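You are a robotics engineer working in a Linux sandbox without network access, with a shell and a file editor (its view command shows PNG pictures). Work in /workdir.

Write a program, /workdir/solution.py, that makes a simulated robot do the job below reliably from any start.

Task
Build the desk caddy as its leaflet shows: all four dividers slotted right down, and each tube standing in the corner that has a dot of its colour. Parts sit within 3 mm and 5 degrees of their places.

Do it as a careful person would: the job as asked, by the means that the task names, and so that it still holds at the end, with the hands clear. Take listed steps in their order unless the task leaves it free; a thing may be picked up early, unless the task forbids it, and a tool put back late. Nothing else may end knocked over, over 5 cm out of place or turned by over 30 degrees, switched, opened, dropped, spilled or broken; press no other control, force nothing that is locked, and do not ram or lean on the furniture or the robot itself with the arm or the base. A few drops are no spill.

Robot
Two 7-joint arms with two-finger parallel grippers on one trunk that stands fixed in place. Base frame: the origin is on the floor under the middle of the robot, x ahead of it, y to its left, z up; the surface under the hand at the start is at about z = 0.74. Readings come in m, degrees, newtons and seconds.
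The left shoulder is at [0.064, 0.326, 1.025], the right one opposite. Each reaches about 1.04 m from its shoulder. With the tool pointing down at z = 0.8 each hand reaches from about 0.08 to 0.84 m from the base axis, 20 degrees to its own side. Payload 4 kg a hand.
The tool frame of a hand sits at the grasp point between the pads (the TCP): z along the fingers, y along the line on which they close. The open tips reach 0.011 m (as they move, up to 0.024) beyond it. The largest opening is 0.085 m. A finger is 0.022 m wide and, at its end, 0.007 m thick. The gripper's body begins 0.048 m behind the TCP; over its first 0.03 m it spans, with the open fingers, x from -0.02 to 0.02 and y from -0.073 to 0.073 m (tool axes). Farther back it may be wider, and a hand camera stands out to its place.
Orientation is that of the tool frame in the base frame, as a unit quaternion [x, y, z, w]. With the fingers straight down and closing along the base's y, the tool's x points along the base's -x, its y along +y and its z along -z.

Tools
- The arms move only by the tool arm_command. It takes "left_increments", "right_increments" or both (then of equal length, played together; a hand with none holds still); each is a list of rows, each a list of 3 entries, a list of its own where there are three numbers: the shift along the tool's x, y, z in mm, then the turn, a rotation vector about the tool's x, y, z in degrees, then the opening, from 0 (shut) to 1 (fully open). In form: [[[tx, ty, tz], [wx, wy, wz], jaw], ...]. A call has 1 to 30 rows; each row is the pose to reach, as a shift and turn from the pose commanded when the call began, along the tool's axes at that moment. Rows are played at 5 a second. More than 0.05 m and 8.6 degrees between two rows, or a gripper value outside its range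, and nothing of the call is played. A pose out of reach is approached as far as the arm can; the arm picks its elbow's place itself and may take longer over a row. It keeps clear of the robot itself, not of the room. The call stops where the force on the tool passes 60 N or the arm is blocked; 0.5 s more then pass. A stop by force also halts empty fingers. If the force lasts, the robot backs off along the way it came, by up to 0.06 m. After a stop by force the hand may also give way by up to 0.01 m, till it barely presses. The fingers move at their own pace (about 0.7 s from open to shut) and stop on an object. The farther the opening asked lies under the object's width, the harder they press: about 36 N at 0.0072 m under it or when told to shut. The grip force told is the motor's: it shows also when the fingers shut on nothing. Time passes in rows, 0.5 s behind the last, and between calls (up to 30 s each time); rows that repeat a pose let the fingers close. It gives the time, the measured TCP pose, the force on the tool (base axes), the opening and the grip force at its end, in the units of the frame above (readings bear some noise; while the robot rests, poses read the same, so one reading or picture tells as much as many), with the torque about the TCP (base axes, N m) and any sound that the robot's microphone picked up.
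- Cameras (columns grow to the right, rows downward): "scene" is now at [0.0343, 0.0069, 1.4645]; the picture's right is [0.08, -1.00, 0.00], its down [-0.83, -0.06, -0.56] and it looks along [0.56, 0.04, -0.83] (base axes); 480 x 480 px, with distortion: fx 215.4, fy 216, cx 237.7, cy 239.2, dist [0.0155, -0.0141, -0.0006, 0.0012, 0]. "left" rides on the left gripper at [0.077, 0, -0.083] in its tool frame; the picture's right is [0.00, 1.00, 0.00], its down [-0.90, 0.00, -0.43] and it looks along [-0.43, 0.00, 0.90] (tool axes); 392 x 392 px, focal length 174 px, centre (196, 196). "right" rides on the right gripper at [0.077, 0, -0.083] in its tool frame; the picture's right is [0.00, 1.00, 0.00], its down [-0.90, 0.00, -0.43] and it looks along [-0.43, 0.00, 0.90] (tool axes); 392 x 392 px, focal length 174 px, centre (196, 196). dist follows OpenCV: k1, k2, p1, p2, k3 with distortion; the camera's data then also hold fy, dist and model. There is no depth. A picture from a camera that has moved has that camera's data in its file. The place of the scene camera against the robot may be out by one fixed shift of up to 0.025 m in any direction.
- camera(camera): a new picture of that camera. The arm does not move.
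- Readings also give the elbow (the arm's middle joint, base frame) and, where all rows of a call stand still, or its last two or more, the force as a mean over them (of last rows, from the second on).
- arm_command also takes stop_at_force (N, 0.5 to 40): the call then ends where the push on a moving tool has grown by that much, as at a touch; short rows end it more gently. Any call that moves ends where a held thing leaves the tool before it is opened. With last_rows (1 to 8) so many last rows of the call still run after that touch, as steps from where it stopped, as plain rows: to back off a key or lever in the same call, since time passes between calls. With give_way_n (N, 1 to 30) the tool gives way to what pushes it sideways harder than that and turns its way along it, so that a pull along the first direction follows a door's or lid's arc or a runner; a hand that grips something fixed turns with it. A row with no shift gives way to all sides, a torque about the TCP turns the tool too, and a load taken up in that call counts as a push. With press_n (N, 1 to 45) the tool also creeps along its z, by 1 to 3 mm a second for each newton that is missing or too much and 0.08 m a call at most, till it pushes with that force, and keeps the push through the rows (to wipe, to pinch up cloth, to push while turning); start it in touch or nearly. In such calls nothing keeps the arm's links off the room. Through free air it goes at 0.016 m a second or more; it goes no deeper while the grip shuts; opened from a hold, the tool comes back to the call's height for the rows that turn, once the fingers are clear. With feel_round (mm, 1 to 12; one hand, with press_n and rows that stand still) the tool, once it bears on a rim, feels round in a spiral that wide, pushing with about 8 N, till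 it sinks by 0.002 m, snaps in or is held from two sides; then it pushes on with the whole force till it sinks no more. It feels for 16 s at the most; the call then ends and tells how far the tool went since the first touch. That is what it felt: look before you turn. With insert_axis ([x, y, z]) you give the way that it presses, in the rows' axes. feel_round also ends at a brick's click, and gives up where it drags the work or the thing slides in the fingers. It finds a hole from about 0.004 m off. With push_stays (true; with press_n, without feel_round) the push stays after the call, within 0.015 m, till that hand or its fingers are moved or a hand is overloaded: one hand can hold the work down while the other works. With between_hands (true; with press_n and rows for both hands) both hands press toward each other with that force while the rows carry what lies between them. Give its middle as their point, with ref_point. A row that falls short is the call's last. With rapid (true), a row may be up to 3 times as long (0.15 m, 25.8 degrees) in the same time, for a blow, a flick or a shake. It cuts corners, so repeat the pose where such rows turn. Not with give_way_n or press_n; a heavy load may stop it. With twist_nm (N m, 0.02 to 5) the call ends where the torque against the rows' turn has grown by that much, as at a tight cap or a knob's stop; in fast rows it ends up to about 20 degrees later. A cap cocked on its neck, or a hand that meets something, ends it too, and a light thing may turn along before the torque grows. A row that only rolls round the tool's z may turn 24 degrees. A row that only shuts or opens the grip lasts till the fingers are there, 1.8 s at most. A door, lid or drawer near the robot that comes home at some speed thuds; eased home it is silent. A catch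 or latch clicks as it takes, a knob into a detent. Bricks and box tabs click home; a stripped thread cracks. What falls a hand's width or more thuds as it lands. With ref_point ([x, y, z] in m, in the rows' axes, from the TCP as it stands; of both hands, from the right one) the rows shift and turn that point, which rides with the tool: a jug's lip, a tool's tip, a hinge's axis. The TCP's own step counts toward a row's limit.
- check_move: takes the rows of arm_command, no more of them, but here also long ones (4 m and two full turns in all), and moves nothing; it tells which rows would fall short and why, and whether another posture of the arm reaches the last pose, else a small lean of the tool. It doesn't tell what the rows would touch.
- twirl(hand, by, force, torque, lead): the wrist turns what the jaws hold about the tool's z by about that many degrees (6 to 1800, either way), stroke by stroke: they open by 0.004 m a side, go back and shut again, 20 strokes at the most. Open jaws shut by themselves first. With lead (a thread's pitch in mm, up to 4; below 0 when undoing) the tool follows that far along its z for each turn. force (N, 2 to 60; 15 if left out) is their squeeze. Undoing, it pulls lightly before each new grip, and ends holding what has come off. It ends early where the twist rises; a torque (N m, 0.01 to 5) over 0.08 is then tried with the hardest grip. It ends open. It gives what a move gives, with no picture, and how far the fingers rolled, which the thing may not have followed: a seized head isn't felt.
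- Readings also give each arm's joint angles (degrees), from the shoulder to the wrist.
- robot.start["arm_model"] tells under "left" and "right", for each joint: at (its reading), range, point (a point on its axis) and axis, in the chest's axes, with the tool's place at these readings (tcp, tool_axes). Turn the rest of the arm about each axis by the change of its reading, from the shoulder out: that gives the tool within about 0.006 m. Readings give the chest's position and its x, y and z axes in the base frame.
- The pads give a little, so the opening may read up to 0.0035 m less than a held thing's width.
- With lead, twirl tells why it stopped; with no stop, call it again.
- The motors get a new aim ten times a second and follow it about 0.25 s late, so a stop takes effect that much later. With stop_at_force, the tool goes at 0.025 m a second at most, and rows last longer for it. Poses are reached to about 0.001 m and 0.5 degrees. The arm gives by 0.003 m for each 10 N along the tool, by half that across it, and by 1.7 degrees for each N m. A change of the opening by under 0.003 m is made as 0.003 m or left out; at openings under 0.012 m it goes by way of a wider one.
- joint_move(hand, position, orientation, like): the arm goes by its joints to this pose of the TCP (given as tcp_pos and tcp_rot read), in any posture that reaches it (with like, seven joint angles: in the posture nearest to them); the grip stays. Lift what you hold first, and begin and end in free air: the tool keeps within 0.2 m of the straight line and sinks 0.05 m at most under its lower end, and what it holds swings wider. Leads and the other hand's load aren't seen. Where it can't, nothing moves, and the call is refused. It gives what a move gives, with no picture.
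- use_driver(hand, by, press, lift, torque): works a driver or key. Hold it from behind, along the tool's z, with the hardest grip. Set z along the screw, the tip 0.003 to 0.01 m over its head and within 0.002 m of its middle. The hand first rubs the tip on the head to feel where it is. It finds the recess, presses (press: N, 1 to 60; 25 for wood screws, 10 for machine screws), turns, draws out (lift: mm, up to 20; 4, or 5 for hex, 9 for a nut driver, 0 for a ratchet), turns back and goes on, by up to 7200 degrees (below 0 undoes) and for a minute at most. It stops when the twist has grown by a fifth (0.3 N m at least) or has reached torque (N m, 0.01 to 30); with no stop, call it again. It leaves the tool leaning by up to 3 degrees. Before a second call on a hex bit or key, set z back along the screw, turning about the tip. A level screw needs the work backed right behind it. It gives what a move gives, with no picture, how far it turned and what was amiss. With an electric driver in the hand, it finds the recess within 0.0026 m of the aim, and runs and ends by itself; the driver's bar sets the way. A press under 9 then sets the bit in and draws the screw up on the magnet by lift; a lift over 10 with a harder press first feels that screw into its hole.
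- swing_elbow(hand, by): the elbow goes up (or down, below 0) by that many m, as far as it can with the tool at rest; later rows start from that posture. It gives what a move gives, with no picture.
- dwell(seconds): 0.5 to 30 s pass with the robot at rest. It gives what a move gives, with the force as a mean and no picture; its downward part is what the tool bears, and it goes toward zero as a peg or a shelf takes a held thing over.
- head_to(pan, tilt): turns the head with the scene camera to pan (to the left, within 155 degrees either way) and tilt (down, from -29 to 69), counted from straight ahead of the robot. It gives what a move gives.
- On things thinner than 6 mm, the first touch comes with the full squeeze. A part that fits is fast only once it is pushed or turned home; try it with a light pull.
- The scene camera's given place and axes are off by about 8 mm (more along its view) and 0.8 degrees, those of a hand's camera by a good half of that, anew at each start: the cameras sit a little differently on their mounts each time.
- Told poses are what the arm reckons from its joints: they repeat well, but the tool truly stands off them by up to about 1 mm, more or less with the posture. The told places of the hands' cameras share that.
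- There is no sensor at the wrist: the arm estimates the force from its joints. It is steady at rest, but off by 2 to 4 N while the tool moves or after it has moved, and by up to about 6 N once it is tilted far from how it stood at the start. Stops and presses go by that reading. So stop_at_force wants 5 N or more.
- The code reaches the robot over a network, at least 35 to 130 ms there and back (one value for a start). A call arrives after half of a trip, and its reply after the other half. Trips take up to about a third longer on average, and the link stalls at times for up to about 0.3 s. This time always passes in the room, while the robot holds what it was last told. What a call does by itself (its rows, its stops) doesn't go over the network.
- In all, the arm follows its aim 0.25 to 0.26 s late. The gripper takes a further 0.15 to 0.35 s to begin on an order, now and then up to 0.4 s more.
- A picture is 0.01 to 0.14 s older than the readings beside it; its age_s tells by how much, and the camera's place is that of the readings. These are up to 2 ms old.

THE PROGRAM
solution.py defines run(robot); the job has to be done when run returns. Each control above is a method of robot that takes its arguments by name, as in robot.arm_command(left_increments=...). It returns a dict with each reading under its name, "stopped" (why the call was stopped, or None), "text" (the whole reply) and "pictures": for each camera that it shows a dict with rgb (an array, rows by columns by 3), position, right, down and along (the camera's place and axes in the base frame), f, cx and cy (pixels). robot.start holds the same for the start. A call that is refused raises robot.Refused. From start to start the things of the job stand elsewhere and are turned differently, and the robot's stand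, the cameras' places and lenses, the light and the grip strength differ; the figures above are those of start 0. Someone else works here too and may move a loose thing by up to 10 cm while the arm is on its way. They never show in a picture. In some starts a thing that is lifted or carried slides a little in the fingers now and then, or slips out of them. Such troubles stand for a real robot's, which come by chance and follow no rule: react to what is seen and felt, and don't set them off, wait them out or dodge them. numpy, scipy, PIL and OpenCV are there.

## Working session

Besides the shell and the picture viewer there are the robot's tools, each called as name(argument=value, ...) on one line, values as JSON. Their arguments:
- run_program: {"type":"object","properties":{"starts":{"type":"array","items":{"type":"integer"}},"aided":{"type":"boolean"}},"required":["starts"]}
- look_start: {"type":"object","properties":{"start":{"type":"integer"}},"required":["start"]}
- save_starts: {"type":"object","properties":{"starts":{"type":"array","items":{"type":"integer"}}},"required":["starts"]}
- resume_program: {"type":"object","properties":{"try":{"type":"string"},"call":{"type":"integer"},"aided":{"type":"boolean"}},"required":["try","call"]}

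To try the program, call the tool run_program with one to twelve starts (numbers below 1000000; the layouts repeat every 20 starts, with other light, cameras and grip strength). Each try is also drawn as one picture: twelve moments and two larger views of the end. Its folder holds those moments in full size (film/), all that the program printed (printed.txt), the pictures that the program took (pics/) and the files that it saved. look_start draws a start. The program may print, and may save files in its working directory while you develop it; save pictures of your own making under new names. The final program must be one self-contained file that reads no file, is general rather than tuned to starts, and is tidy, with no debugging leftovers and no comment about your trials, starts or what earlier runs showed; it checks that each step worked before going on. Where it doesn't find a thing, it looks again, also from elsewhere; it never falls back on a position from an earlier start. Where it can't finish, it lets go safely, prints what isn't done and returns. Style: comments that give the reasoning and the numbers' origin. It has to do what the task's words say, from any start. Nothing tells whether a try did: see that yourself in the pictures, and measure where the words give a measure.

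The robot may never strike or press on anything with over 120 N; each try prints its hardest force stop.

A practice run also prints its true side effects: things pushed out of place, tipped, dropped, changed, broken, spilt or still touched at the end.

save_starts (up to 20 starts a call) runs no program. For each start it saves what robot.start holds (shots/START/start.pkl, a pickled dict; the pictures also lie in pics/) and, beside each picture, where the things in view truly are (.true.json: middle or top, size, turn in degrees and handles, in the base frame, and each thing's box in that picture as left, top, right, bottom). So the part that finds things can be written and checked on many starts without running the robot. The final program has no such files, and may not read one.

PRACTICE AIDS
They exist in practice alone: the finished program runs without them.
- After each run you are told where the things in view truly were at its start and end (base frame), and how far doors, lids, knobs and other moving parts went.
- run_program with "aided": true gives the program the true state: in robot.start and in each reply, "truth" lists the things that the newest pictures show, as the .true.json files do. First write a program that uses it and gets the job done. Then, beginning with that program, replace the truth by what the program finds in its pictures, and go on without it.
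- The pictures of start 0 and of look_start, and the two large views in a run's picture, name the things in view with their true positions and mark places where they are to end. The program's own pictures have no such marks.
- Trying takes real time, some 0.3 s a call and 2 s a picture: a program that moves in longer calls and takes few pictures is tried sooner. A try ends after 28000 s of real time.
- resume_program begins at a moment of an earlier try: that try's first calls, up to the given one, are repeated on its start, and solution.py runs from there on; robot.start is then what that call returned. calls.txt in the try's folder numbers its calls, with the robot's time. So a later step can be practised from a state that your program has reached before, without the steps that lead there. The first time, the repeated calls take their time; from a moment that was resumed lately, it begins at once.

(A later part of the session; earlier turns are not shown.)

```bash
cd /workdir && cat src/b_vision.py
```

```text
# ---------------------------------------------------------------------------------------------
# Pictures, and fitting things to them.

# Colours as (log R/G, log B/G), which shade leaves alone; a camera's cast moves them by some 0.05.
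# "card" is also the table's wood, "grey" the mat and white paper.
COLOURS = {"blue": (-0.42, 0.50), "green": (-0.55, -0.66), "purple": (0.40, 0.63),
           "yellow": (0.21, -1.20), "pink": (0.44, 0.08), "card": (0.23, -0.42), "grey": (-0.03, 0.0)}


def sampled(image, pixels):
    """The image between its pixels, at an array (..., n, 2) of places."""
    flat = np.float32(pixels).reshape(-1, pixels.shape[-2], 2)
    parts = [cv2.remap(image, flat[k:k + 30000], None, cv2.INTER_LINEAR, borderMode=cv2.BORDER_REPLICATE)
             for k in range(0, len(flat), 30000)]   # remap takes under 32768 rows
    return np.concatenate(parts).reshape(pixels.shape[:-1] + image.shape[2:])


def first_hits(eye, rays, solids):
    """How far each ray (unit length) goes before it enters one of the (thing, pose) solids."""
    nearest = np.full(len(rays), np.inf, np.float32)
    for thing, pose in solids:
        start = (eye - pose[:3, 3]) @ pose[:3, :3]
        slope = np.float32(1 / (pose[:3, :3].T @ rays.T + 1e-9))
        for low, high in np.float32(thing.boxes - start):
            a, b = low[:, None] * slope, high[:, None] * slope
            enter, leave = np.minimum(a, b).max(0), np.maximum(a, b).min(0)
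            nearest = np.where((enter > 0) & (enter < leave), np.minimum(nearest, enter), nearest)
    return nearest


class View:
    """A picture, where it was taken from, and the hands as they stood then."""

    def __init__(self, picture, hands, arm=None):
        self.rgb = np.float32(picture["rgb"])
        self.told = frame(picture["position"],
                          np.column_stack([picture[k] for k in ("right", "down", "along")]))
        self.focal = np.array([picture["f"], picture.get("fy", picture["f"])])
        self.middle = np.array([picture["cx"], picture["cy"]]) - 0.5    # as an array index
        self.size = np.array(self.rgb.shape[1::-1])
        self.hands, self.arm = hands, arm
        self.anchor = np.eye(4)     # a correction for this one picture
        self.maps, self.depths = {}, {}

    @property
    def pose(self):
        if self.arm is None:
            return self.told
        return self.anchor @ frame(self.arm.offset) @ nudged(self.told, self.arm.mount)

    def pixels(self, points):
        """Points in the camera's frame as pixels. Only the scene camera's lens distorts, by
        under a pixel on the table, and that camera serves for rough places alone."""
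        return points[..., :2] / np.maximum(points[..., 2:], MM) * self.focal + self.middle

    def rays(self, pixels):
        slopes = (pixels - self.middle) / self.focal
        return unit(np.c_[slopes, np.ones(len(slopes))]) @ self.pose[:3, :3].T

    def shows(self, pixels, border=3):
        return ((pixels > border) & (pixels < self.size - 1 - border)).all(-1)

    def hides(self, points, solids):
        """Which points (base frame) lie behind a hand or a solid; 2 mm allow for touching."""
        eye = self.pose[:3, 3]
        distance = np.linalg.norm(points - eye, axis=1)
        return first_hits(eye, unit(points - eye), self.hands + solids) < distance - 2 * MM

    def depth_map(self, solids):
        """The distance to the nearest hand or solid, for every second pixel."""
        grid = np.stack(np.meshgrid(*(np.arange(0, n, 2) for n in self.size)), -1)
        rays, depth = self.rays(grid.reshape(-1, 2)), np.inf
        for thing, pose in self.hands + solids:
            key = thing, (inverse(self.pose) @ pose).tobytes()
            if key not in self.depths:
                self.depths[key] = first_hits(self.pose[:3, 3], rays, [(thing, pose)])
            depth = np.minimum(depth, self.depths[key])
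        return depth.reshape(grid.shape[:2])

    def likeness(self, colour):
        """An image that is about 1 higher on this colour than off it."""
        if not self.maps:
            log = np.log(cv2.GaussianBlur(self.rgb, (0, 0), 0.6) + 6)
            chroma = np.dstack([log[..., 0] - log[..., 1], log[..., 2] - log[..., 1]])
            distance = np.array([np.linalg.norm(chroma - np.float32(c), axis=2) for c in COLOURS.values()])
            for k, name in enumerate(COLOURS):
                other = np.delete(distance, k, 0).min(0)
                self.maps[name] = np.clip(2 * other / (other + distance[k]) - 0.5, 0, 1)
            self.maps["light"] = 2 * log.mean(2)
            # The rim is both brighter than the walls and redder than the mat.
            self.maps["rim"] = self.rgb @ np.float32([1, -0.7, 0.2]) / 30
        return self.maps[colour]

    def find_edges(self, thing, pose, reach, solids):
        """Looks across each visible edge point, `reach` pixels each way, for the edge in the
        picture. Gives the points, where the edge is, its normal, and 0 to 1 for how clear it is."""
        to_camera = inverse(self.pose) @ pose
        edges = thing.edges(inverse(to_camera)[:3, 3])
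        if not edges:
            return None
        colours = np.repeat([edge.colour for edge in edges], [len(edge.points) for edge in edges])
        points, along, outward, crease = (
            np.concatenate([np.broadcast_to(edge[k], edge.points.shape) for edge in edges]) for k in (1, 2, 3, 4))
        local = moved(to_camera, points)
        pixels = self.pixels(local)
        tangent = self.pixels(moved(to_camera, points + along * MM)) - pixels
        normal = unit(tangent[:, ::-1] * (1, -1))
        across = ((self.pixels(moved(to_camera, points + outward * MM)) - pixels) * normal).sum(1)
        normal *= np.sign(across)[:, None]
        # An edge that is seen end-on has no sides to tell apart.
        scale = MM * self.focal[0] / np.maximum(local[:, 2], MM)
        keep = (np.linalg.norm(tangent, axis=1) > 0.25 * scale) & (np.abs(across) > 0.12 * scale)
        keep &= self.shows(pixels) & ~self.hides(moved(pose, points), solids)
        if not keep.any():
            return None
        colours, points, crease, pixels, normal = (a[keep] for a in (colours, points, crease, pixels, normal))

        offsets = np.arange(-reach - 3.5, reach + 3.6, 0.5)
        line = pixels[:, None] + offsets[:, None] * normal[:, None]
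        beside = 1.2 * (normal[:, ::-1] * (1, -1))[:, None]
        rgb = sum(sampled(self.rgb, line + k * beside) for k in (-1, 0, 1)) / 3
        like = np.empty(line.shape[:2])
        for colour in set(colours):
            like[colours == colour] = sampled(self.likeness(colour), line[colours == colour])
        # Blur mixes the colours at an edge, so they are read from 1 to 2.5 pixels to each side.
        # Card also meets card, so there a change of shade alone counts for half.
        around = np.lib.stride_tricks.sliding_window_view(like, 11, axis=1)
        inside, outside = around[..., :4].max(2), around[..., 7:].min(2)
        gate = inside - np.where(colours == "card", 0.5, 1)[:, None] * outside
        change = np.linalg.norm(rgb[:, 6:-4] - rgb[:, 4:-6], axis=2)
        offsets = offsets[5:-5]
        contrast = change / (0.12 * rgb[:, 5:-5].max(2) + 5)
        peaks = (change[:, 1:-1] >= change[:, :-2]) & (change[:, 1:-1] >= change[:, 2:])
        merit = (peaks * (np.tanh(contrast) * np.clip(gate, 0, 1))[:, 1:-1])
        best = np.argmax(merit * np.exp(-0.5 * (offsets[1:-1] / reach) ** 2), axis=1)
        rows = np.arange(len(best))
        before, top, after = (change[rows, best + k] for k in range(3))
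        vertex = 0.5 * (after - before) / np.maximum(2 * top - before - after, 1e-6)
        found = offsets[best + 1] + 0.5 * np.clip(vertex, -0.5, 0.5)
        # With card beyond it too, what was found may be the crease and not the outline.
        to_crease = dot(self.pixels(moved(to_camera, points + crease)) - pixels, normal)
        points = points + crease * ((outside[rows, best + 1] > 0.5) & (abs(found - to_crease) < abs(found)))[:, None]
        return points, pixels + found[:, None] * normal, normal, np.clip(merit[rows, best] / 0.35, 0, 1)


class Fit:
    """A pose fitted to the edges in some views.

    `unsure` holds the pose to its first guess (see spread; 0 fixes a direction). The camera mount
    of the arm given as `calibrate` is fitted along with it. `support` is the share of the visible
    outline that the pictures bear out, `worst` that share in the view that bears it out least, and
    `seen` the number of visible outline points.
    """
    MOUNT_UNSURE = spread(5, 0.6)   # from the task

    def __init__(self, thing, guess, views, solids, unsure, reaches=(5, 3, 2, 1.5), calibrate=None):
        sigma = np.r_[unsure, self.MOUNT_UNSURE * bool(calibrate)]
        state = np.r_[np.zeros(6), calibrate.mount if calibrate else np.zeros(6)]
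        free = np.flatnonzero(sigma)
        self.pose, self.support, self.worst, self.seen = guess, 0, 0, 0

        def adopt(state):
            self.pose = nudged(guess, state[:6])
            if calibrate:
                calibrate.mount = state[6:].copy()

        def misses(state):
            adopt(state)
            return np.concatenate([dot(view.pixels(moved(inverse(view.pose) @ self.pose, points)) - found, normal)
                                   for view, (points, found, normal, _) in marks])

        for reach in reaches:
            marks = [(view, view.find_edges(thing, self.pose, reach, solids)) for view in views]
            marks = [(view, edges) for view, edges in marks if edges]
            if not marks:
                self.support = self.worst = self.seen = 0
                return
            clear = np.concatenate([edges[3] for _, edges in marks])
            miss = misses(state)
            slopes = np.column_stack([(misses(state + 0.01 * change) - miss) / 0.01
                                      for change in np.diag(sigma)[free]])
            # Blur makes a thing look up to half a pixel fatter or thinner all round. Left out, that
            # would be taken for distance, above all on a divider that is seen edge on.
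            owner = np.repeat(np.arange(len(marks)), [len(edges[3]) for _, edges in marks])
            slopes = np.c_[slopes, 0.5 * np.eye(len(marks))[owner]]
            strayed = np.r_[state[free] / sigma[free], np.zeros(len(marks))]
            step = np.zeros(len(strayed))
            for _ in range(6):
                # Cauchy weights shed wrong edges. Neighbouring points err alike, so each counts
                # as if it were good to a pixel only.
                weight = clear / (1 + ((miss + slopes @ step) / (0.3 * reach)) ** 2)
                normal = slopes.T @ (weight[:, None] * slopes) + np.eye(len(step))
                step = -np.linalg.solve(normal, slopes.T @ (weight * miss) + strayed)
            state[free] += step[:len(free)] * sigma[free]
            adopt(state)
            agreed = clear * (np.abs(miss + slopes @ step) < 1.2)
            self.support, self.seen = agreed.mean(), len(agreed)
            # A view of few points says little, so 20 average ones are counted in with each.
            self.worst = ((np.bincount(owner, agreed) + 20 * self.support) / (np.bincount(owner) + 20)).min()

    @property
    def merit(self):
        """The support, marked down where little of the outline is in sight."""
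        return self.support * self.seen / (self.seen + 8)


class Search:
    """Finds a thing roughly by trying many poses; a subclass scores them."""

    def __init__(self, views, solids):
        self.views = views
        self.depths = [view.depth_map(solids) for view in views]

    def sights(self, poses, points):
        """For each view: the points' pixels under each pose, also as indices, and which are in sight."""
        world = np.float32(np.tensordot(poses[:, :3], np.c_[points, np.ones(len(points))], (2, 1)))
        world = np.ascontiguousarray(world.transpose(1, 0, 2)).reshape(3, -1)
        for view, depth in zip(self.views, self.depths):
            to_camera = np.float32(inverse(view.pose))
            local = (to_camera[:3, :3] @ world + to_camera[:3, 3:]).reshape(3, len(poses), -1)
            x, y = (local[k] / np.maximum(local[2], MM) * float(view.focal[k]) + float(view.middle[k]) for k in (0, 1))
            column, row = (np.int32(np.clip(at + 0.5, 0, int(size) - 1)) for at, size in zip((x, y), view.size))
            inside = (np.abs(x - column) < 1) & (np.abs(y - row) < 1) & (local[2] > 0)
            visible = inside & ((local ** 2).sum(0) < (depth[row >> 1, column >> 1] + 4 * MM) ** 2)
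            yield view, np.dstack([x, y]), (row, column), visible

    def scores(self, poses):
        raise NotImplementedError

    def polished(self, pose, unsure):
        """Climbs the score from this pose by shrinking random steps (base axes)."""
        random = np.random.default_rng(0)
        for scale in (1, 1, 0.7, 0.5, 0.35, 0.25):
            steps = random.normal(size=(120, 6)) * unsure * scale
            poses = np.tile(pose, (len(steps), 1, 1))
            poses[1:, :3, :3] = Rotation.from_rotvec(steps[1:, 3:], degrees=True).as_matrix() @ pose[:3, :3]
            poses[1:, :3, 3] += steps[1:, :3]
            scores = self.scores(poses)
            pose = poses[np.argmax(scores)]
        return pose, scores.max()

    def best(self, poses, unsure, count=1, apart=0.03):
        """The `count` best (pose, score) among these poses, polished and `apart` from each other."""
        scores = np.concatenate([self.scores(poses[k:k + 20000]) for k in range(0, len(poses), 20000)])
        found = []
        while len(found) < count and scores.max() > -np.inf:
            pose = np.float64(poses[np.argmax(scores)])
            scores[np.linalg.norm(poses[:, :3, 3] - pose[:3, 3], axis=1) < apart] = -np.inf
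            found.append(self.polished(pose, unsure))
        return sorted(found, key=lambda entry: -entry[1])


class ColourSearch(Search):
    """Scores a pose by how well the probes, (points, colour, weight) each, land on their colours."""

    def __init__(self, probes, views, solids):
        super().__init__(views, solids)
        self.probes = probes

    def scores(self, poses):
        total = 0
        for points, colour, weight in self.probes:
            # Half a view of nothing is counted in, so that a pose that is hardly in sight can't win.
            gained, counted = 0, 0.5
            for view, _, index, visible in self.sights(poses, points):
                gained += (view.likeness(colour)[index] * visible).mean(1)
                counted += visible.mean(1)
            total += weight * gained / counted
        return total / sum(max(weight, 0) for _, _, weight in self.probes)


class LineSearch(Search):
    """Scores a divider's pose by the straight edges that no known thing accounts for.

    Colour alone won't do, as the shell's floor, the racks and the table all look like card.
    """

    def __init__(self, card, views, solids, board, leaflet):
        super().__init__(views, solids)
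        self.card, self.board, self.leaflet = card, board, leaflet
        every = len(card.outline) // 24
        self.points, self.along = card.outline[::every], card.along[::every]
        self.lines = [self.new_lines(view, solids) for view in views]
        self.trees = [cKDTree(self.edgels(*self.strung(lines, 1.5)[:2])) for lines in self.lines]

    @staticmethod
    def edgels(pixels, along):
        """Place and direction as one point, in which 6 degrees count as much as a pixel."""
        x, y = np.moveaxis(unit(along), -1, 0)
        return np.concatenate([pixels, 5 * np.stack([x * x - y * y, 2 * x * y], -1)], -1)

    @staticmethod
    def strung(lines, step):
        """Points about `step` apart on lines (pairs of ends), their direction and their line's number."""
        spans = lines[:, 1] - lines[:, 0]
        counts = np.int32(np.linalg.norm(spans, axis=1) / step) + 1
        owner = np.repeat(np.arange(len(lines)), counts)
        share = (np.arange(len(owner)) - (np.cumsum(counts) - counts)[owner] + 0.5) / counts[owner]
        return lines[owner, 0] + share[:, None] * spans[owner], unit(spans)[owner], owner

    def new_lines(self, view, solids):
        # Card differs from the mat most in blue, and from its own shadow most in red.
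        detector = cv2.createLineSegmentDetector()
        found = [detector.detect(np.uint8(view.rgb[..., channel]))[0] for channel in (0, 2)]
        lines = np.concatenate([np.zeros((0, 1, 4))] + [f for f in found if f is not None]).reshape(-1, 2, 2)
        lines = lines[np.linalg.norm(lines[:, 1] - lines[:, 0], axis=1) > 9]
        pixels, along, owner = self.strung(lines, 3)
        aside = 2 * along[:, ::-1] * (1, -1)
        on_card = np.maximum(*(sampled(view.likeness("card"), pixels + s * aside) for s in (-1, 1))) > 0.5

        known = np.concatenate([moved(pose, thing.ridges) for thing, pose in solids])
        points, direction, _ = self.strung(known, 2 * MM)
        visible = ~view.hides(points, solids)
        a, b = (view.pixels(moved(inverse(view.pose), (points + step * direction)[visible])) for step in (0, MM))
        unexplained = cKDTree(self.edgels(a, b - a)).query(self.edgels(pixels, along))[0] > 2.2
        # The leaflet has dividers drawn on it, and the table's own edges would pass for theirs.
        eye, rays = view.pose[:3, 3], view.rays(pixels)
        blind = first_hits(eye, rays, view.hands[:1] + [(self.leaflet, self.leaflet.pose)]) < np.inf
        ground = eye + rays * (TABLE_Z - eye[2]) / np.minimum(rays[:, 2:], -0.01)
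        good = np.bincount(owner, on_card & unexplained & ~blind & self.board.near(ground), len(lines))
        return lines[good > 0.5 * np.bincount(owner, minlength=len(lines))]

    def closeness(self, poses, points, along):
        """How near these points come to new lines of their direction: 0 to 1 for each pose."""
        gained, counted = 0, 0.7
        for tree, (_, pixels, _, visible), (_, ahead, _, _) in zip(
                self.trees, self.sights(poses, points), self.sights(poses, points + along * MM)):
            distance = tree.query(self.edgels(pixels, ahead - pixels), distance_upper_bound=5)[0]
            gained += (np.clip(1 - distance / 5, 0, 1) * visible).mean(1)
            counted += visible.mean(1)
        return gained / counted

    def scores(self, poses):
        return self.closeness(poses, self.points, self.along)

    def spans(self, count=14):
        """The best-attested new edges in space, as (pose with x along the edge, length)."""
        ends = [np.zeros((0, 2, 3))]
        for (view, lines), (second, others) in itertools.permutations(zip(self.views, self.lines), 2):
            # A line in one view is cut with the plane that a line in another view spans.
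            rays, bounds = (v.rays(ends_of.reshape(-1, 2)).reshape(-1, 2, 3)
                            for v, ends_of in ((view, lines), (second, others)))
            normals = unit(np.cross(bounds[:, 0], bounds[:, 1]))
            eye, base = view.pose[:3, 3], (second.pose - view.pose)[:3, 3]
            reach = (normals @ base)[:, None, None] / (np.einsum("nk,mek->nme", normals, rays) + 1e-9)
            cut = eye + reach[..., None] * rays
            toward, middle = unit(cut.mean(2) - eye - base), unit(bounds.sum(1))
            keep = ((cut[..., 2] > TABLE_Z - 5 * MM) & (cut[..., 2] < TALLEST + 0.1) & (reach > 0)).all(2)
            keep &= np.einsum("nmk,nk->nm", toward, middle) > dot(bounds[:, 0], middle)[:, None]
            ends.append(cut[keep & (np.abs(normals @ unit(base)) > 0.25)[:, None]])
        ends = np.concatenate(ends)
        lengths = np.linalg.norm(ends[:, 1] - ends[:, 0], axis=1)
        fitting = (lengths > 18 * MM) & (lengths < self.card.length + 8 * MM)
        ends, lengths = ends[fitting], lengths[fitting]
        if not len(ends):
            return []
        # A stretch of the x axis from -1 to 1 stands for each edge; the matrix scales it to size.
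        stretches = np.tile(np.eye(4), (len(ends), 1, 1))
        stretches[:, :3, 0], stretches[:, :3, 3] = (ends[:, 1] - ends[:, 0]) / 2, ends.mean(1)
        merits = self.closeness(stretches, np.linspace(-X, X, 7), 30 * X) ** 3 * np.sqrt(lengths)
        spans = []
        while len(spans) < count and merits.max() > 0:
            k = np.argmax(merits)
            pose = frame(ends[k].mean(0)) @ tipping(X, ends[k, 1] - ends[k, 0])
            spans.append((pose, lengths[k]))
            local = np.abs(moved(inverse(pose), ends))
            merits[(local[..., 1:] < 4 * MM).all((1, 2)) & (local[..., 0].min(1) < lengths[k])] = 0
        return spans

    def guesses(self):
        """Each straight side of the card laid on each such edge, slid along it and turned about it."""
        turns = np.array([spin(Z, half) @ spin(X, degrees) for half in (0, 180)
                          for degrees in range(0, 360, 8 if self.card.long else 12)])
        poses = []
        for (span, length), (a, b) in itertools.product(self.spans(), self.card.sides):
            play = (np.linalg.norm(b - a) - length) / 2
            if play > -6 * MM:
                to_side = inverse(frame((a + b) / 2) @ tipping(X, b - a))
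                poses += [span @ frame(slide * X) @ turns @ to_side
                          for slide in np.linspace(-play, play, 2 + int(abs(play) / (4 * MM)))]
        poses = np.concatenate(poses + [np.zeros((0, 4, 4))])
        return poses[moved(poses, self.card.corners)[..., 2].min(1) > TABLE_Z - 10 * MM]
```

```bash
cd /workdir && cat src/c_motion.py
```

```text
# ---------------------------------------------------------------------------------------------
# The arms.

# The hand camera in the tool frame, as the task gives it.
CAMERA = frame((0.077, 0, -0.083)) @ spin(Y, -25.5) @ spin(Z, 90)
FULL_OPENING = 0.085
MARGIN = 11 * MM    # kept on the way: a few mm for the fits' errors, and more for a slide in the fingers


def tilt_and_heading(tool):
    """Splits the tool's turn into a tipping from straight down (a vector) and a heading."""
    tip = tipping(-Z, tool[:3, 2])
    return rotation_between(np.eye(4), tip), bearing(tip[:3, :3].T @ tool[:3, 0])


def raised(pose, z):
    return frame((pose[0, 3], pose[1, 3], z), pose[:3, :3])


def sweep(a, b, step, long_way=False):
    """Tool poses from a to b, `step` m and 7 degrees apart at most (a row may have 8.6)."""
    (tilt_a, heading), (tilt_b, heading_b) = tilt_and_heading(a), tilt_and_heading(b)
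    turn = wrapped(heading_b - heading)
    if long_way:
        turn -= np.copysign(360, turn)
    shift = b[:3, 3] - a[:3, 3]
    count = int(np.ceil(max(1, np.linalg.norm(shift) / step,
                            (abs(turn) + 0.6 * np.linalg.norm(tilt_b - tilt_a)) / 7,
                            np.linalg.norm(tilt_b - tilt_a) / 6)))
    return [frame(a[:3, 3] + share * shift) @ spin(tilt_a + share * (tilt_b - tilt_a), 1)
            @ pointing_down(heading + share * turn) for share in np.arange(1, count + 1) / count]


class Room:
    """What one hand has to keep clear of, as things stand."""
    # The wall stands 0.64 m from the mat's middle, beyond one of its ends.
    HALF_WIDTH = 0.615
    # The joints reach 0.06 m from an arm's axis, and the robot itself stops arms 0.125 m apart.
    APART = 0.14

    def __init__(self, arm, without=(), other_at=None):
        """`other_at` lists the poses to reckon with for the other hand, if not its present one."""
        self.arm, self.bench, other = arm, arm.bench, arm.other
        tools = np.reshape(other.pose if other_at is None else other_at, (-1, 4, 4))
        self.hands = [(other.hand[0], tool) for tool in tools]
        self.bones = cKDTree(other.bones(tools).reshape(-1, 3))
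        solids = self.bench.solids(arm.load, other.load, *without) + self.hands
        if other.load and other.load not in without:
            solids += [(other.load, tool @ other.hold) for tool in tools]
        self.points = np.concatenate([moved(pose, thing.skin) for thing, pose in solids])

    def arm_gap(self, tools):
        """The gap between the two arms, for a pose or for each of an array of poses."""
        return self.bones.query(self.arm.bones(tools))[0].min(-1) - self.APART

    def thing_gap(self, thing, pose):
        """The gap between this thing and the others, up to 30 mm."""
        local = (self.points - pose[:3, 3]) @ pose[:3, :3]
        low, high = thing.boxes[:, 0].min(0) - 30 * MM, thing.boxes[:, 1].max(0) + 30 * MM
        local = local[((local > low) & (local < high)).all(1)]
        return thing.depth_of(local).min(initial=30 * MM)

    def ground_gap(self, thing, pose, high):
        """With `high`, the gap to the tallest part, wherever that may have been moved unseen."""
        corners = moved(pose, thing.corners)
        ground = TALLEST if high or self.bench.missing else self.bench.surface(corners)
        side = self.HALF_WIDTH - np.abs(moved(inverse(self.bench.board.pose), corners)[:, 1]).max()
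        return min((corners[:, 2] - ground).min(), side)

    def gap(self, tool, width, high=False):
        """The smallest gap round the hand at this pose and opening."""
        hand = hand_shape(round(width / MM))
        return min(self.thing_gap(hand, tool), self.ground_gap(hand, tool, high), self.arm_gap(tool))

    def moving_gap(self, tool, high=False):
        """The same for the hand as it is now, with what it holds."""
        arm = self.arm
        gap = self.gap(tool, max(arm.width, arm.jaw), high)
        if arm.load:
            pose = tool @ arm.hold
            gap = min(gap, self.thing_gap(arm.load, pose), self.ground_gap(arm.load, pose, high))
        return gap


class Arm:
    # Shoulder to elbow, elbow to wrist, wrist to TCP: from robot.start["arm_model"].
    UPPER, FORE, HAND = 0.4208, 0.3143, 0.3095

    def __init__(self, bench, name):
        self.bench, self.name = bench, name
        self.side = 1 if name == "left" else -1
        self.shoulder = np.array([0.06, 0.335 * self.side, 1.025])
        self.other = None
        self.offset = np.zeros(3)       # by which this arm's told places are off
        self.mount = np.zeros(6)        # how the camera truly sits: a step from its told pose
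        self.aim, self.jaw = self.pose, FULL_OPENING    # as last commanded
        self.load = self.hold = None    # the held part, and its pose in the tool frame
        self.grip = None                # the way in which it was taken
        self.fumbled = False            # whether it is in doubt how the part sits in the fingers
        self.tangled = False            # whether the arm has got into a posture that isn't reckoned with
        self.arrived = 0                # the time of its last travel

    @property
    def pose(self):
        now = self.bench.readings
        return frame(now[self.name + "_tcp_pos"] + self.offset,
                     Rotation.from_quat(now[self.name + "_tcp_rot"]).as_matrix())

    @property
    def width(self):
        return float(np.clip(self.bench.readings[self.name + "_grip_width"], 0, FULL_OPENING))

    @property
    def hand(self):
        return hand_shape(round(self.width / MM)), self.pose

    @property
    def rest(self):
        """Beyond its end of the mat, in nobody's way, and far enough ahead that the upper arm leans
        forward: from upright it might go on the wrong way round."""
        beyond = 0 if self.bench.board.pose is None else self.side * self.bench.board.place[1] + 0.46
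        return frame((0.47, self.side * max(beyond, abs(self.shoulder[1])), 1.02)) @ pointing_down(0)

    # -- What the arm can reach ---------------------------------------------------------------

    def elbow_and_wrist(self, tools):
        """Both from the shoulder, with the elbow straight up as the arm likes it."""
        wrist = tools[..., :3, 3] - self.HAND * tools[..., :3, 2] - self.shoulder
        span = np.linalg.norm(wrist, axis=-1, keepdims=True)
        ahead = wrist / span
        foot = np.minimum((self.UPPER ** 2 - self.FORE ** 2 + span ** 2) / (2 * span), self.UPPER - MM)
        return foot * ahead + np.sqrt(self.UPPER ** 2 - foot ** 2) * unit(Z - ahead * ahead[..., 2:]), wrist

    def bones(self, tools):
        """Points along the forearm and the wrist, and one in the cameras."""
        elbow, wrist = (self.shoulder + joint for joint in self.elbow_and_wrist(tools))
        hand = np.array([(0, 0, -0.26), (0, 0, -0.21), (0, 0, -0.16), (0.05, 0, -0.14)])
        return np.concatenate([np.linspace(elbow, wrist, 8, axis=-2), moved(tools, hand)], -2)

    def joints(self, tools):
        """The seven joint angles, roughly, for a pose or for each of an array of poses."""
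        def signed(a, b, axis):
            return np.degrees(np.arctan2(dot(np.cross(a, b), axis), dot(a, b)))

        upper, wrist = self.elbow_and_wrist(tools)
        fore, fingers = unit(wrist - upper), tools[..., :3, 2]
        elbow_axis, wrist_axis = unit(np.cross(upper, fore)), unit(np.cross(fore, fingers))
        twist, bend = self.side * signed(elbow_axis, wrist_axis, fore), angle(fore, fingers)
        roll = twist + self.side * signed(wrist_axis, -tools[..., :3, 1], fingers)
        # Near a straight wrist the arm swings its elbow instead of twisting the forearm. Its joint
        # readings show about the twist that a wrist bent by 35 degrees more would need.
        twist = np.degrees(np.arctan2(bend * np.sin(np.radians(twist)), bend * np.cos(np.radians(twist)) + 35))
        return np.stack([-self.side * bearing(wrist), signed(Z, upper, elbow_axis), np.zeros(wrist.shape[:-1]),
                         angle(upper, fore), twist, bend, wrapped(roll - twist)], -1)

    def strain(self, tools):
        """How awkward poses are: 0 in the middle of the joints' ranges, infinite out of reach."""
        # Well inside the ranges of the arm model, and clear of the upright upper arm, the straight
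        # elbow and the straight wrist, where other joints would have to spin.
        low, high = np.array([(-180, 3, -90, 24, -85, 0, -152), (180, 120, 90, 138, 85, 108, 152)])
        q = self.joints(tools)
        spare = np.minimum(q - low, high - q)
        return np.where(spare.min(-1) > 0, (np.clip(1 - spare / 30, 0, 1) ** 2).sum(-1), np.inf)

    # -- Plain moves --------------------------------------------------------------------------

    def holds(self):
        """Whether something keeps the fingers apart; empty, they read within 0.6 mm of their aim."""
        return self.width > self.jaw + 1.3 * MM

    def play(self, poses, feel=None):
        """Runs through these tool poses. With `feel` (N) it ends at a touch and then gives True."""
        for first in range(0, len(poses), 30):
            part = poses[first:first + 30]
            rows = [[((inverse(self.aim) @ pose)[:3, 3] / MM).tolist(),
                     rotation_between(self.aim, pose).tolist(), self.jaw / FULL_OPENING] for pose in part]
            options = {"stop_at_force": feel} if feel else {}
            stopped = self.bench.call("arm_command", **{self.name + "_increments": rows}, **options)["stopped"]
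            miss = step_between(part[-1], self.pose)
            astray = not within(miss, 8, 3)
            # Rows count from the commanded pose, which isn't told. After a stop it is near the
            # measured one; else the reading corrects it by a part only, as friction scatters that.
            self.aim = self.pose if stopped or astray else nudged(part[-1], 0.3 * miss)
            self.tangled |= astray and not (stopped and feel)
            if stopped and self.load:
                self.bench.call("dwell", seconds=0.5)   # emptied fingers need a moment to shut
            self.bench.check_loads()
            if stopped and feel:
                return True
            if stopped or astray:
                raise Setback(f"the {self.name} hand was held up: {stopped or 'out of reach'}")
        return False

    def move(self, goal, step=15 * MM, feel=None):
        return self.play(sweep(self.aim, goal, step), feel)

    def shift(self, by, step=15 * MM, feel=None):
        return self.move(frame(by) @ self.aim, step, feel)

    def approach(self, goal, step, feel, expected=0):
        """Moves until it touches, and gives whether it did. The force reading wanders by up to 4 N,
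        so a touch that comes more than `expected` short of the goal has to come twice."""
        touched = self.move(goal, step, feel)
        if touched and np.linalg.norm((goal - self.pose)[:3, 3]) > expected:
            touched = self.move(goal, 2 * MM, feel)
        return touched

    def settle(self, goal):
        """Moves to the goal, then takes out what friction leaves (up to a millimetre)."""
        self.move(goal, 4 * MM)
        for _ in range(3):
            miss = step_between(self.pose, goal)
            if np.linalg.norm((goal - self.pose)[:2, 3]) < 0.35 * MM:
                break
            self.move(nudged(self.aim, 0.8 * miss))

    def clear_off(self, high=False):
        """Rises straight up, the way it came, until it has the usual room all round."""
        room = Room(self, other_at=[])
        for rise in np.arange(0, 0.2, 0.01):
            if room.moving_gap(frame(rise * Z) @ self.aim, high) > MARGIN:
                break
        if rise:
            self.shift(rise * Z)

    def set_jaw(self, width):
        self.jaw = float(np.clip(width, 0, FULL_OPENING))
        self.play([self.aim])

    def let_go(self, width):
        self.load = None
        self.set_jaw(width)

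    def unwind(self):
        """Goes to rest by the joints, into the posture that `joints` reckons with. Such a move may
        sink by 0.05 m and swing what is held, so the hand first rises well clear."""
        if self.aim[2, 3] < 1.0:
            with contextlib.suppress(Setback):
                self.move(raised(self.aim, 1.02))
        self.bench.call("joint_move", hand=self.name, position=self.rest[:3, 3].tolist(),
                        orientation=Rotation.from_matrix(self.rest[:3, :3]).as_quat().tolist(),
                        like=self.joints(self.rest).tolist())
        self.aim, self.tangled = self.pose, False

    # -- Moves round things -------------------------------------------------------------------

    def passes(self, poses, room, ends):
        """Whether all these poses are in reach, one after the other, and clear. Toward the way's
        `ends`, each a (pose, gap), the margin may narrow to what there is."""
        poses = np.array(poses)
        if np.isinf(self.strain(poses[2:])).any() or np.abs(np.diff(self.joints(poses), axis=0)).max() > 45:
            return False
        margins = MARGIN
        for end, gap in ends:
            margins = np.minimum(margins, gap - MM + 0.1 * np.linalg.norm((poses - end)[:, :2, 3], axis=1))
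        # An empty hand goes below the parts' tops only straight up or down.
        high = not self.load and not np.allclose(poses[0, :2], poses[-1, :2])
        return all(room.moving_gap(pose, high) > margin for pose, margin in zip(poses[:0:-1], margins[:0:-1]))

    def route(self, start, goal):
        """Legs (from, to, long way round) to the goal, or None. A metre of extra height costs as
        much as 6 of level way. A far goal may be in reach only at a lower level than the start."""
        room = Room(self)
        ends = [(end, room.moving_gap(end)) for end in (start, goal)]
        if ends[1][1] < 0:
            return None
        level = max(start[2, 3], goal[2, 3])
        options = [(cost + 6 * abs(extra), points, level + extra)
                   for points, cost in self.bench.ways(self, start, goal)
                   for extra in (0, 0.015, 0.03, 0.05, 0.08, 0.12, 0.17, 0.23, -0.04, -0.08, -0.12)]
        ways = [[start, goal]] if not self.load else []
        for _, points, z in sorted(options, key=lambda option: option[0])[:600]:
            # The hand makes its whole turn on the first level leg.
            ways.append([start, raised(start, z), *(frame((*point, z), goal[:3, :3]) for point in points),
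                         raised(goal, z), goal])
        winding = -self.side * (self.joints(goal) - self.joints(start))[[0, 6]].sum()
        tried = {}
        for way in ways:
            legs = []
            for a, b in zip(way, way[1:]):
                if np.abs(a - b).max() < 0.5 * MM:
                    continue
                # The last joint has stops, so the hand may have to turn the long way round.
                turn = wrapped(tilt_and_heading(b)[1] - tilt_and_heading(a)[1])
                long_way = abs(turn) > 20 and abs(turn - winding) > 180
                key = a.tobytes(), b.tobytes()
                if key not in tried:
                    tried[key] = self.passes([a] + sweep(a, b, 15 * MM, long_way), room, ends)
                if not tried[key]:
                    break
                legs.append((a, b, long_way))
            else:
                return legs
        return None

    def reach(self, goal):
        """Travels to the goal clear of everything, and gives whether there was a way."""
        legs = self.route(self.aim, goal)
        if legs is None and not self.load:
            halves = self.route(self.aim, self.rest), self.route(self.rest, goal)
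            legs = None if None in halves else halves[0] + halves[1]
        for a, b, long_way in legs or []:
            # 0.1 m/s with a part, 0.2 m/s without; each leg ends at rest, so no corner is cut.
            poses = sweep(a, b, (20 if self.load else 40) * MM, long_way)
            for stretch in np.array_split(poses, 1 + len(poses) // 14):
                self.arrived = self.bench.readings["time"]
                self.play(stretch)
                self.mind_posture()
        return legs is not None

    def mind_posture(self):
        """As the hand turns, the elbow drifts round toward the wall or the other arm; and past a
        straight wrist, the forearm may have twisted by half a turn."""
        elbow = self.bench.readings[self.name + "_elbow"] - self.shoulder
        if np.linalg.norm(elbow - self.elbow_and_wrist(self.aim)[0]) > 0.07:
            self.bench.call("swing_elbow", hand=self.name, by=0.2)
        self.tangled |= abs(self.bench.readings[self.name + "_joint angles"][4]) > 125

    def go(self, goal):
        if not self.reach(goal):
            raise Setback(f"the {self.name} hand finds no clear way")

    def go_home(self):
        """Takes an empty hand to its rest. A tangled arm goes there by its joints."""
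        if not (self.load or self.tangled or within(step_between(self.aim, self.rest), 20, 10)):
            self.clear_off(high=True)
            if not self.reach(self.rest):
                self.tangled = True
        if self.tangled:
            self.unwind()

    # -- Looking ------------------------------------------------------------------------------

    def snap(self):
        # The hand still creeps by up to a millimetre when a move's call returns.
        self.bench.call("dwell", seconds=0.5)
        self.bench.check_loads()
        picture = self.bench.robot.camera(camera=self.name)["pictures"][self.name]
        return View(picture, [self.hand, self.other.hand], self)

    def viewpoints(self, points, azimuth, tilt, distance, heading, room, blinds):
        """Tool poses from which the camera sees these points past the `blinds`, as nearly as can be
        from the `azimuth` side, `tilt` from straight above and at this distance; the best first."""
        target = points.mean(0)
        wished = (spin(Z, azimuth) @ spin(Y, tilt))[:3, 2]
        now = tilt_and_heading(self.aim)[1]
        # The fingers fill the picture's lower part, so the target is put above its middle.
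        right, down, far = np.array(list(itertools.product((-0.4, 0, 0.4), (-0.45, -0.2, 0.05), (1, 1.12, 1.25, 1.5)))).T
        tools, costs = [], []
        for facing, lean in itertools.product(range(0, 360, 15), range(-50, 51, 10)):
            axes = pointing_down(facing, lean)
            turning = abs(wrapped(facing - now)) / 120 if heading is None else abs(wrapped(facing - heading)) / 25
            rays = unit(np.c_[right, down, np.ones(len(far))]) @ (axes @ CAMERA)[:3, :3].T
            poses = np.tile(axes, (len(far), 1, 1))
            poses[:, :3, 3] = target - distance * far[:, None] * rays - (axes @ CAMERA)[:3, 3]
            tools.append(poses)
            costs.append(np.linalg.norm(rays + wished, axis=1) / 0.25 + 5 * (far - 1) + abs(lean) / 50 + turning
                         + 1.5 * np.hypot(right, down + 0.2))
        tools, costs = np.concatenate(tools), np.concatenate(costs)
        lowest = moved(tools, hand_shape(85).corners)[..., 2].min(1)
        strain, q = self.strain(tools), self.joints(tools)
        # There are poses enough to choose from, so the wrist can be kept well bent and untwisted.
        easy = (strain < 0.8) & (q[:, 5] > 22) & (np.abs(q[:, 4]) < 55)
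        easy &= (lowest > TALLEST + MARGIN) & (room.arm_gap(tools) > 2 * MARGIN)
        for tool in tools[easy][np.argsort((costs + 2 * strain)[easy])[:1500]]:
            camera = tool @ CAMERA
            local = moved(inverse(camera), points)
            hits = first_hits(camera[:3, 3], unit(points - camera[:3, 3]), blinds + [(hand_shape(85), tool)])
            # The picture spans 1.13 to each side for each 1 ahead.
            seen = (np.abs(local[:, :2]).max(1) < 1.05 * local[:, 2]) & (hits > np.linalg.norm(local, axis=1))
            if seen.mean() >= 0.75 and room.gap(tool, FULL_OPENING) > 2 * MARGIN:
                yield tool

    def face(self, points, azimuth, tilt, distance, heading=None, room=None, blinds=()):
        """Goes to such a viewpoint, and gives whether it found one."""
        room = room or Room(self)
        self.jaw = FULL_OPENING
        tools = self.viewpoints(points, azimuth, tilt, distance, heading, room, [self.other.hand, *blinds])
        return any(map(self.reach, itertools.islice(tools, 0, 30, 10)))

    def look(self, *wishes):
        """The picture from there, in a list that is empty if there is no such viewpoint."""
        return [self.snap()] if self.face(*wishes) else []
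```

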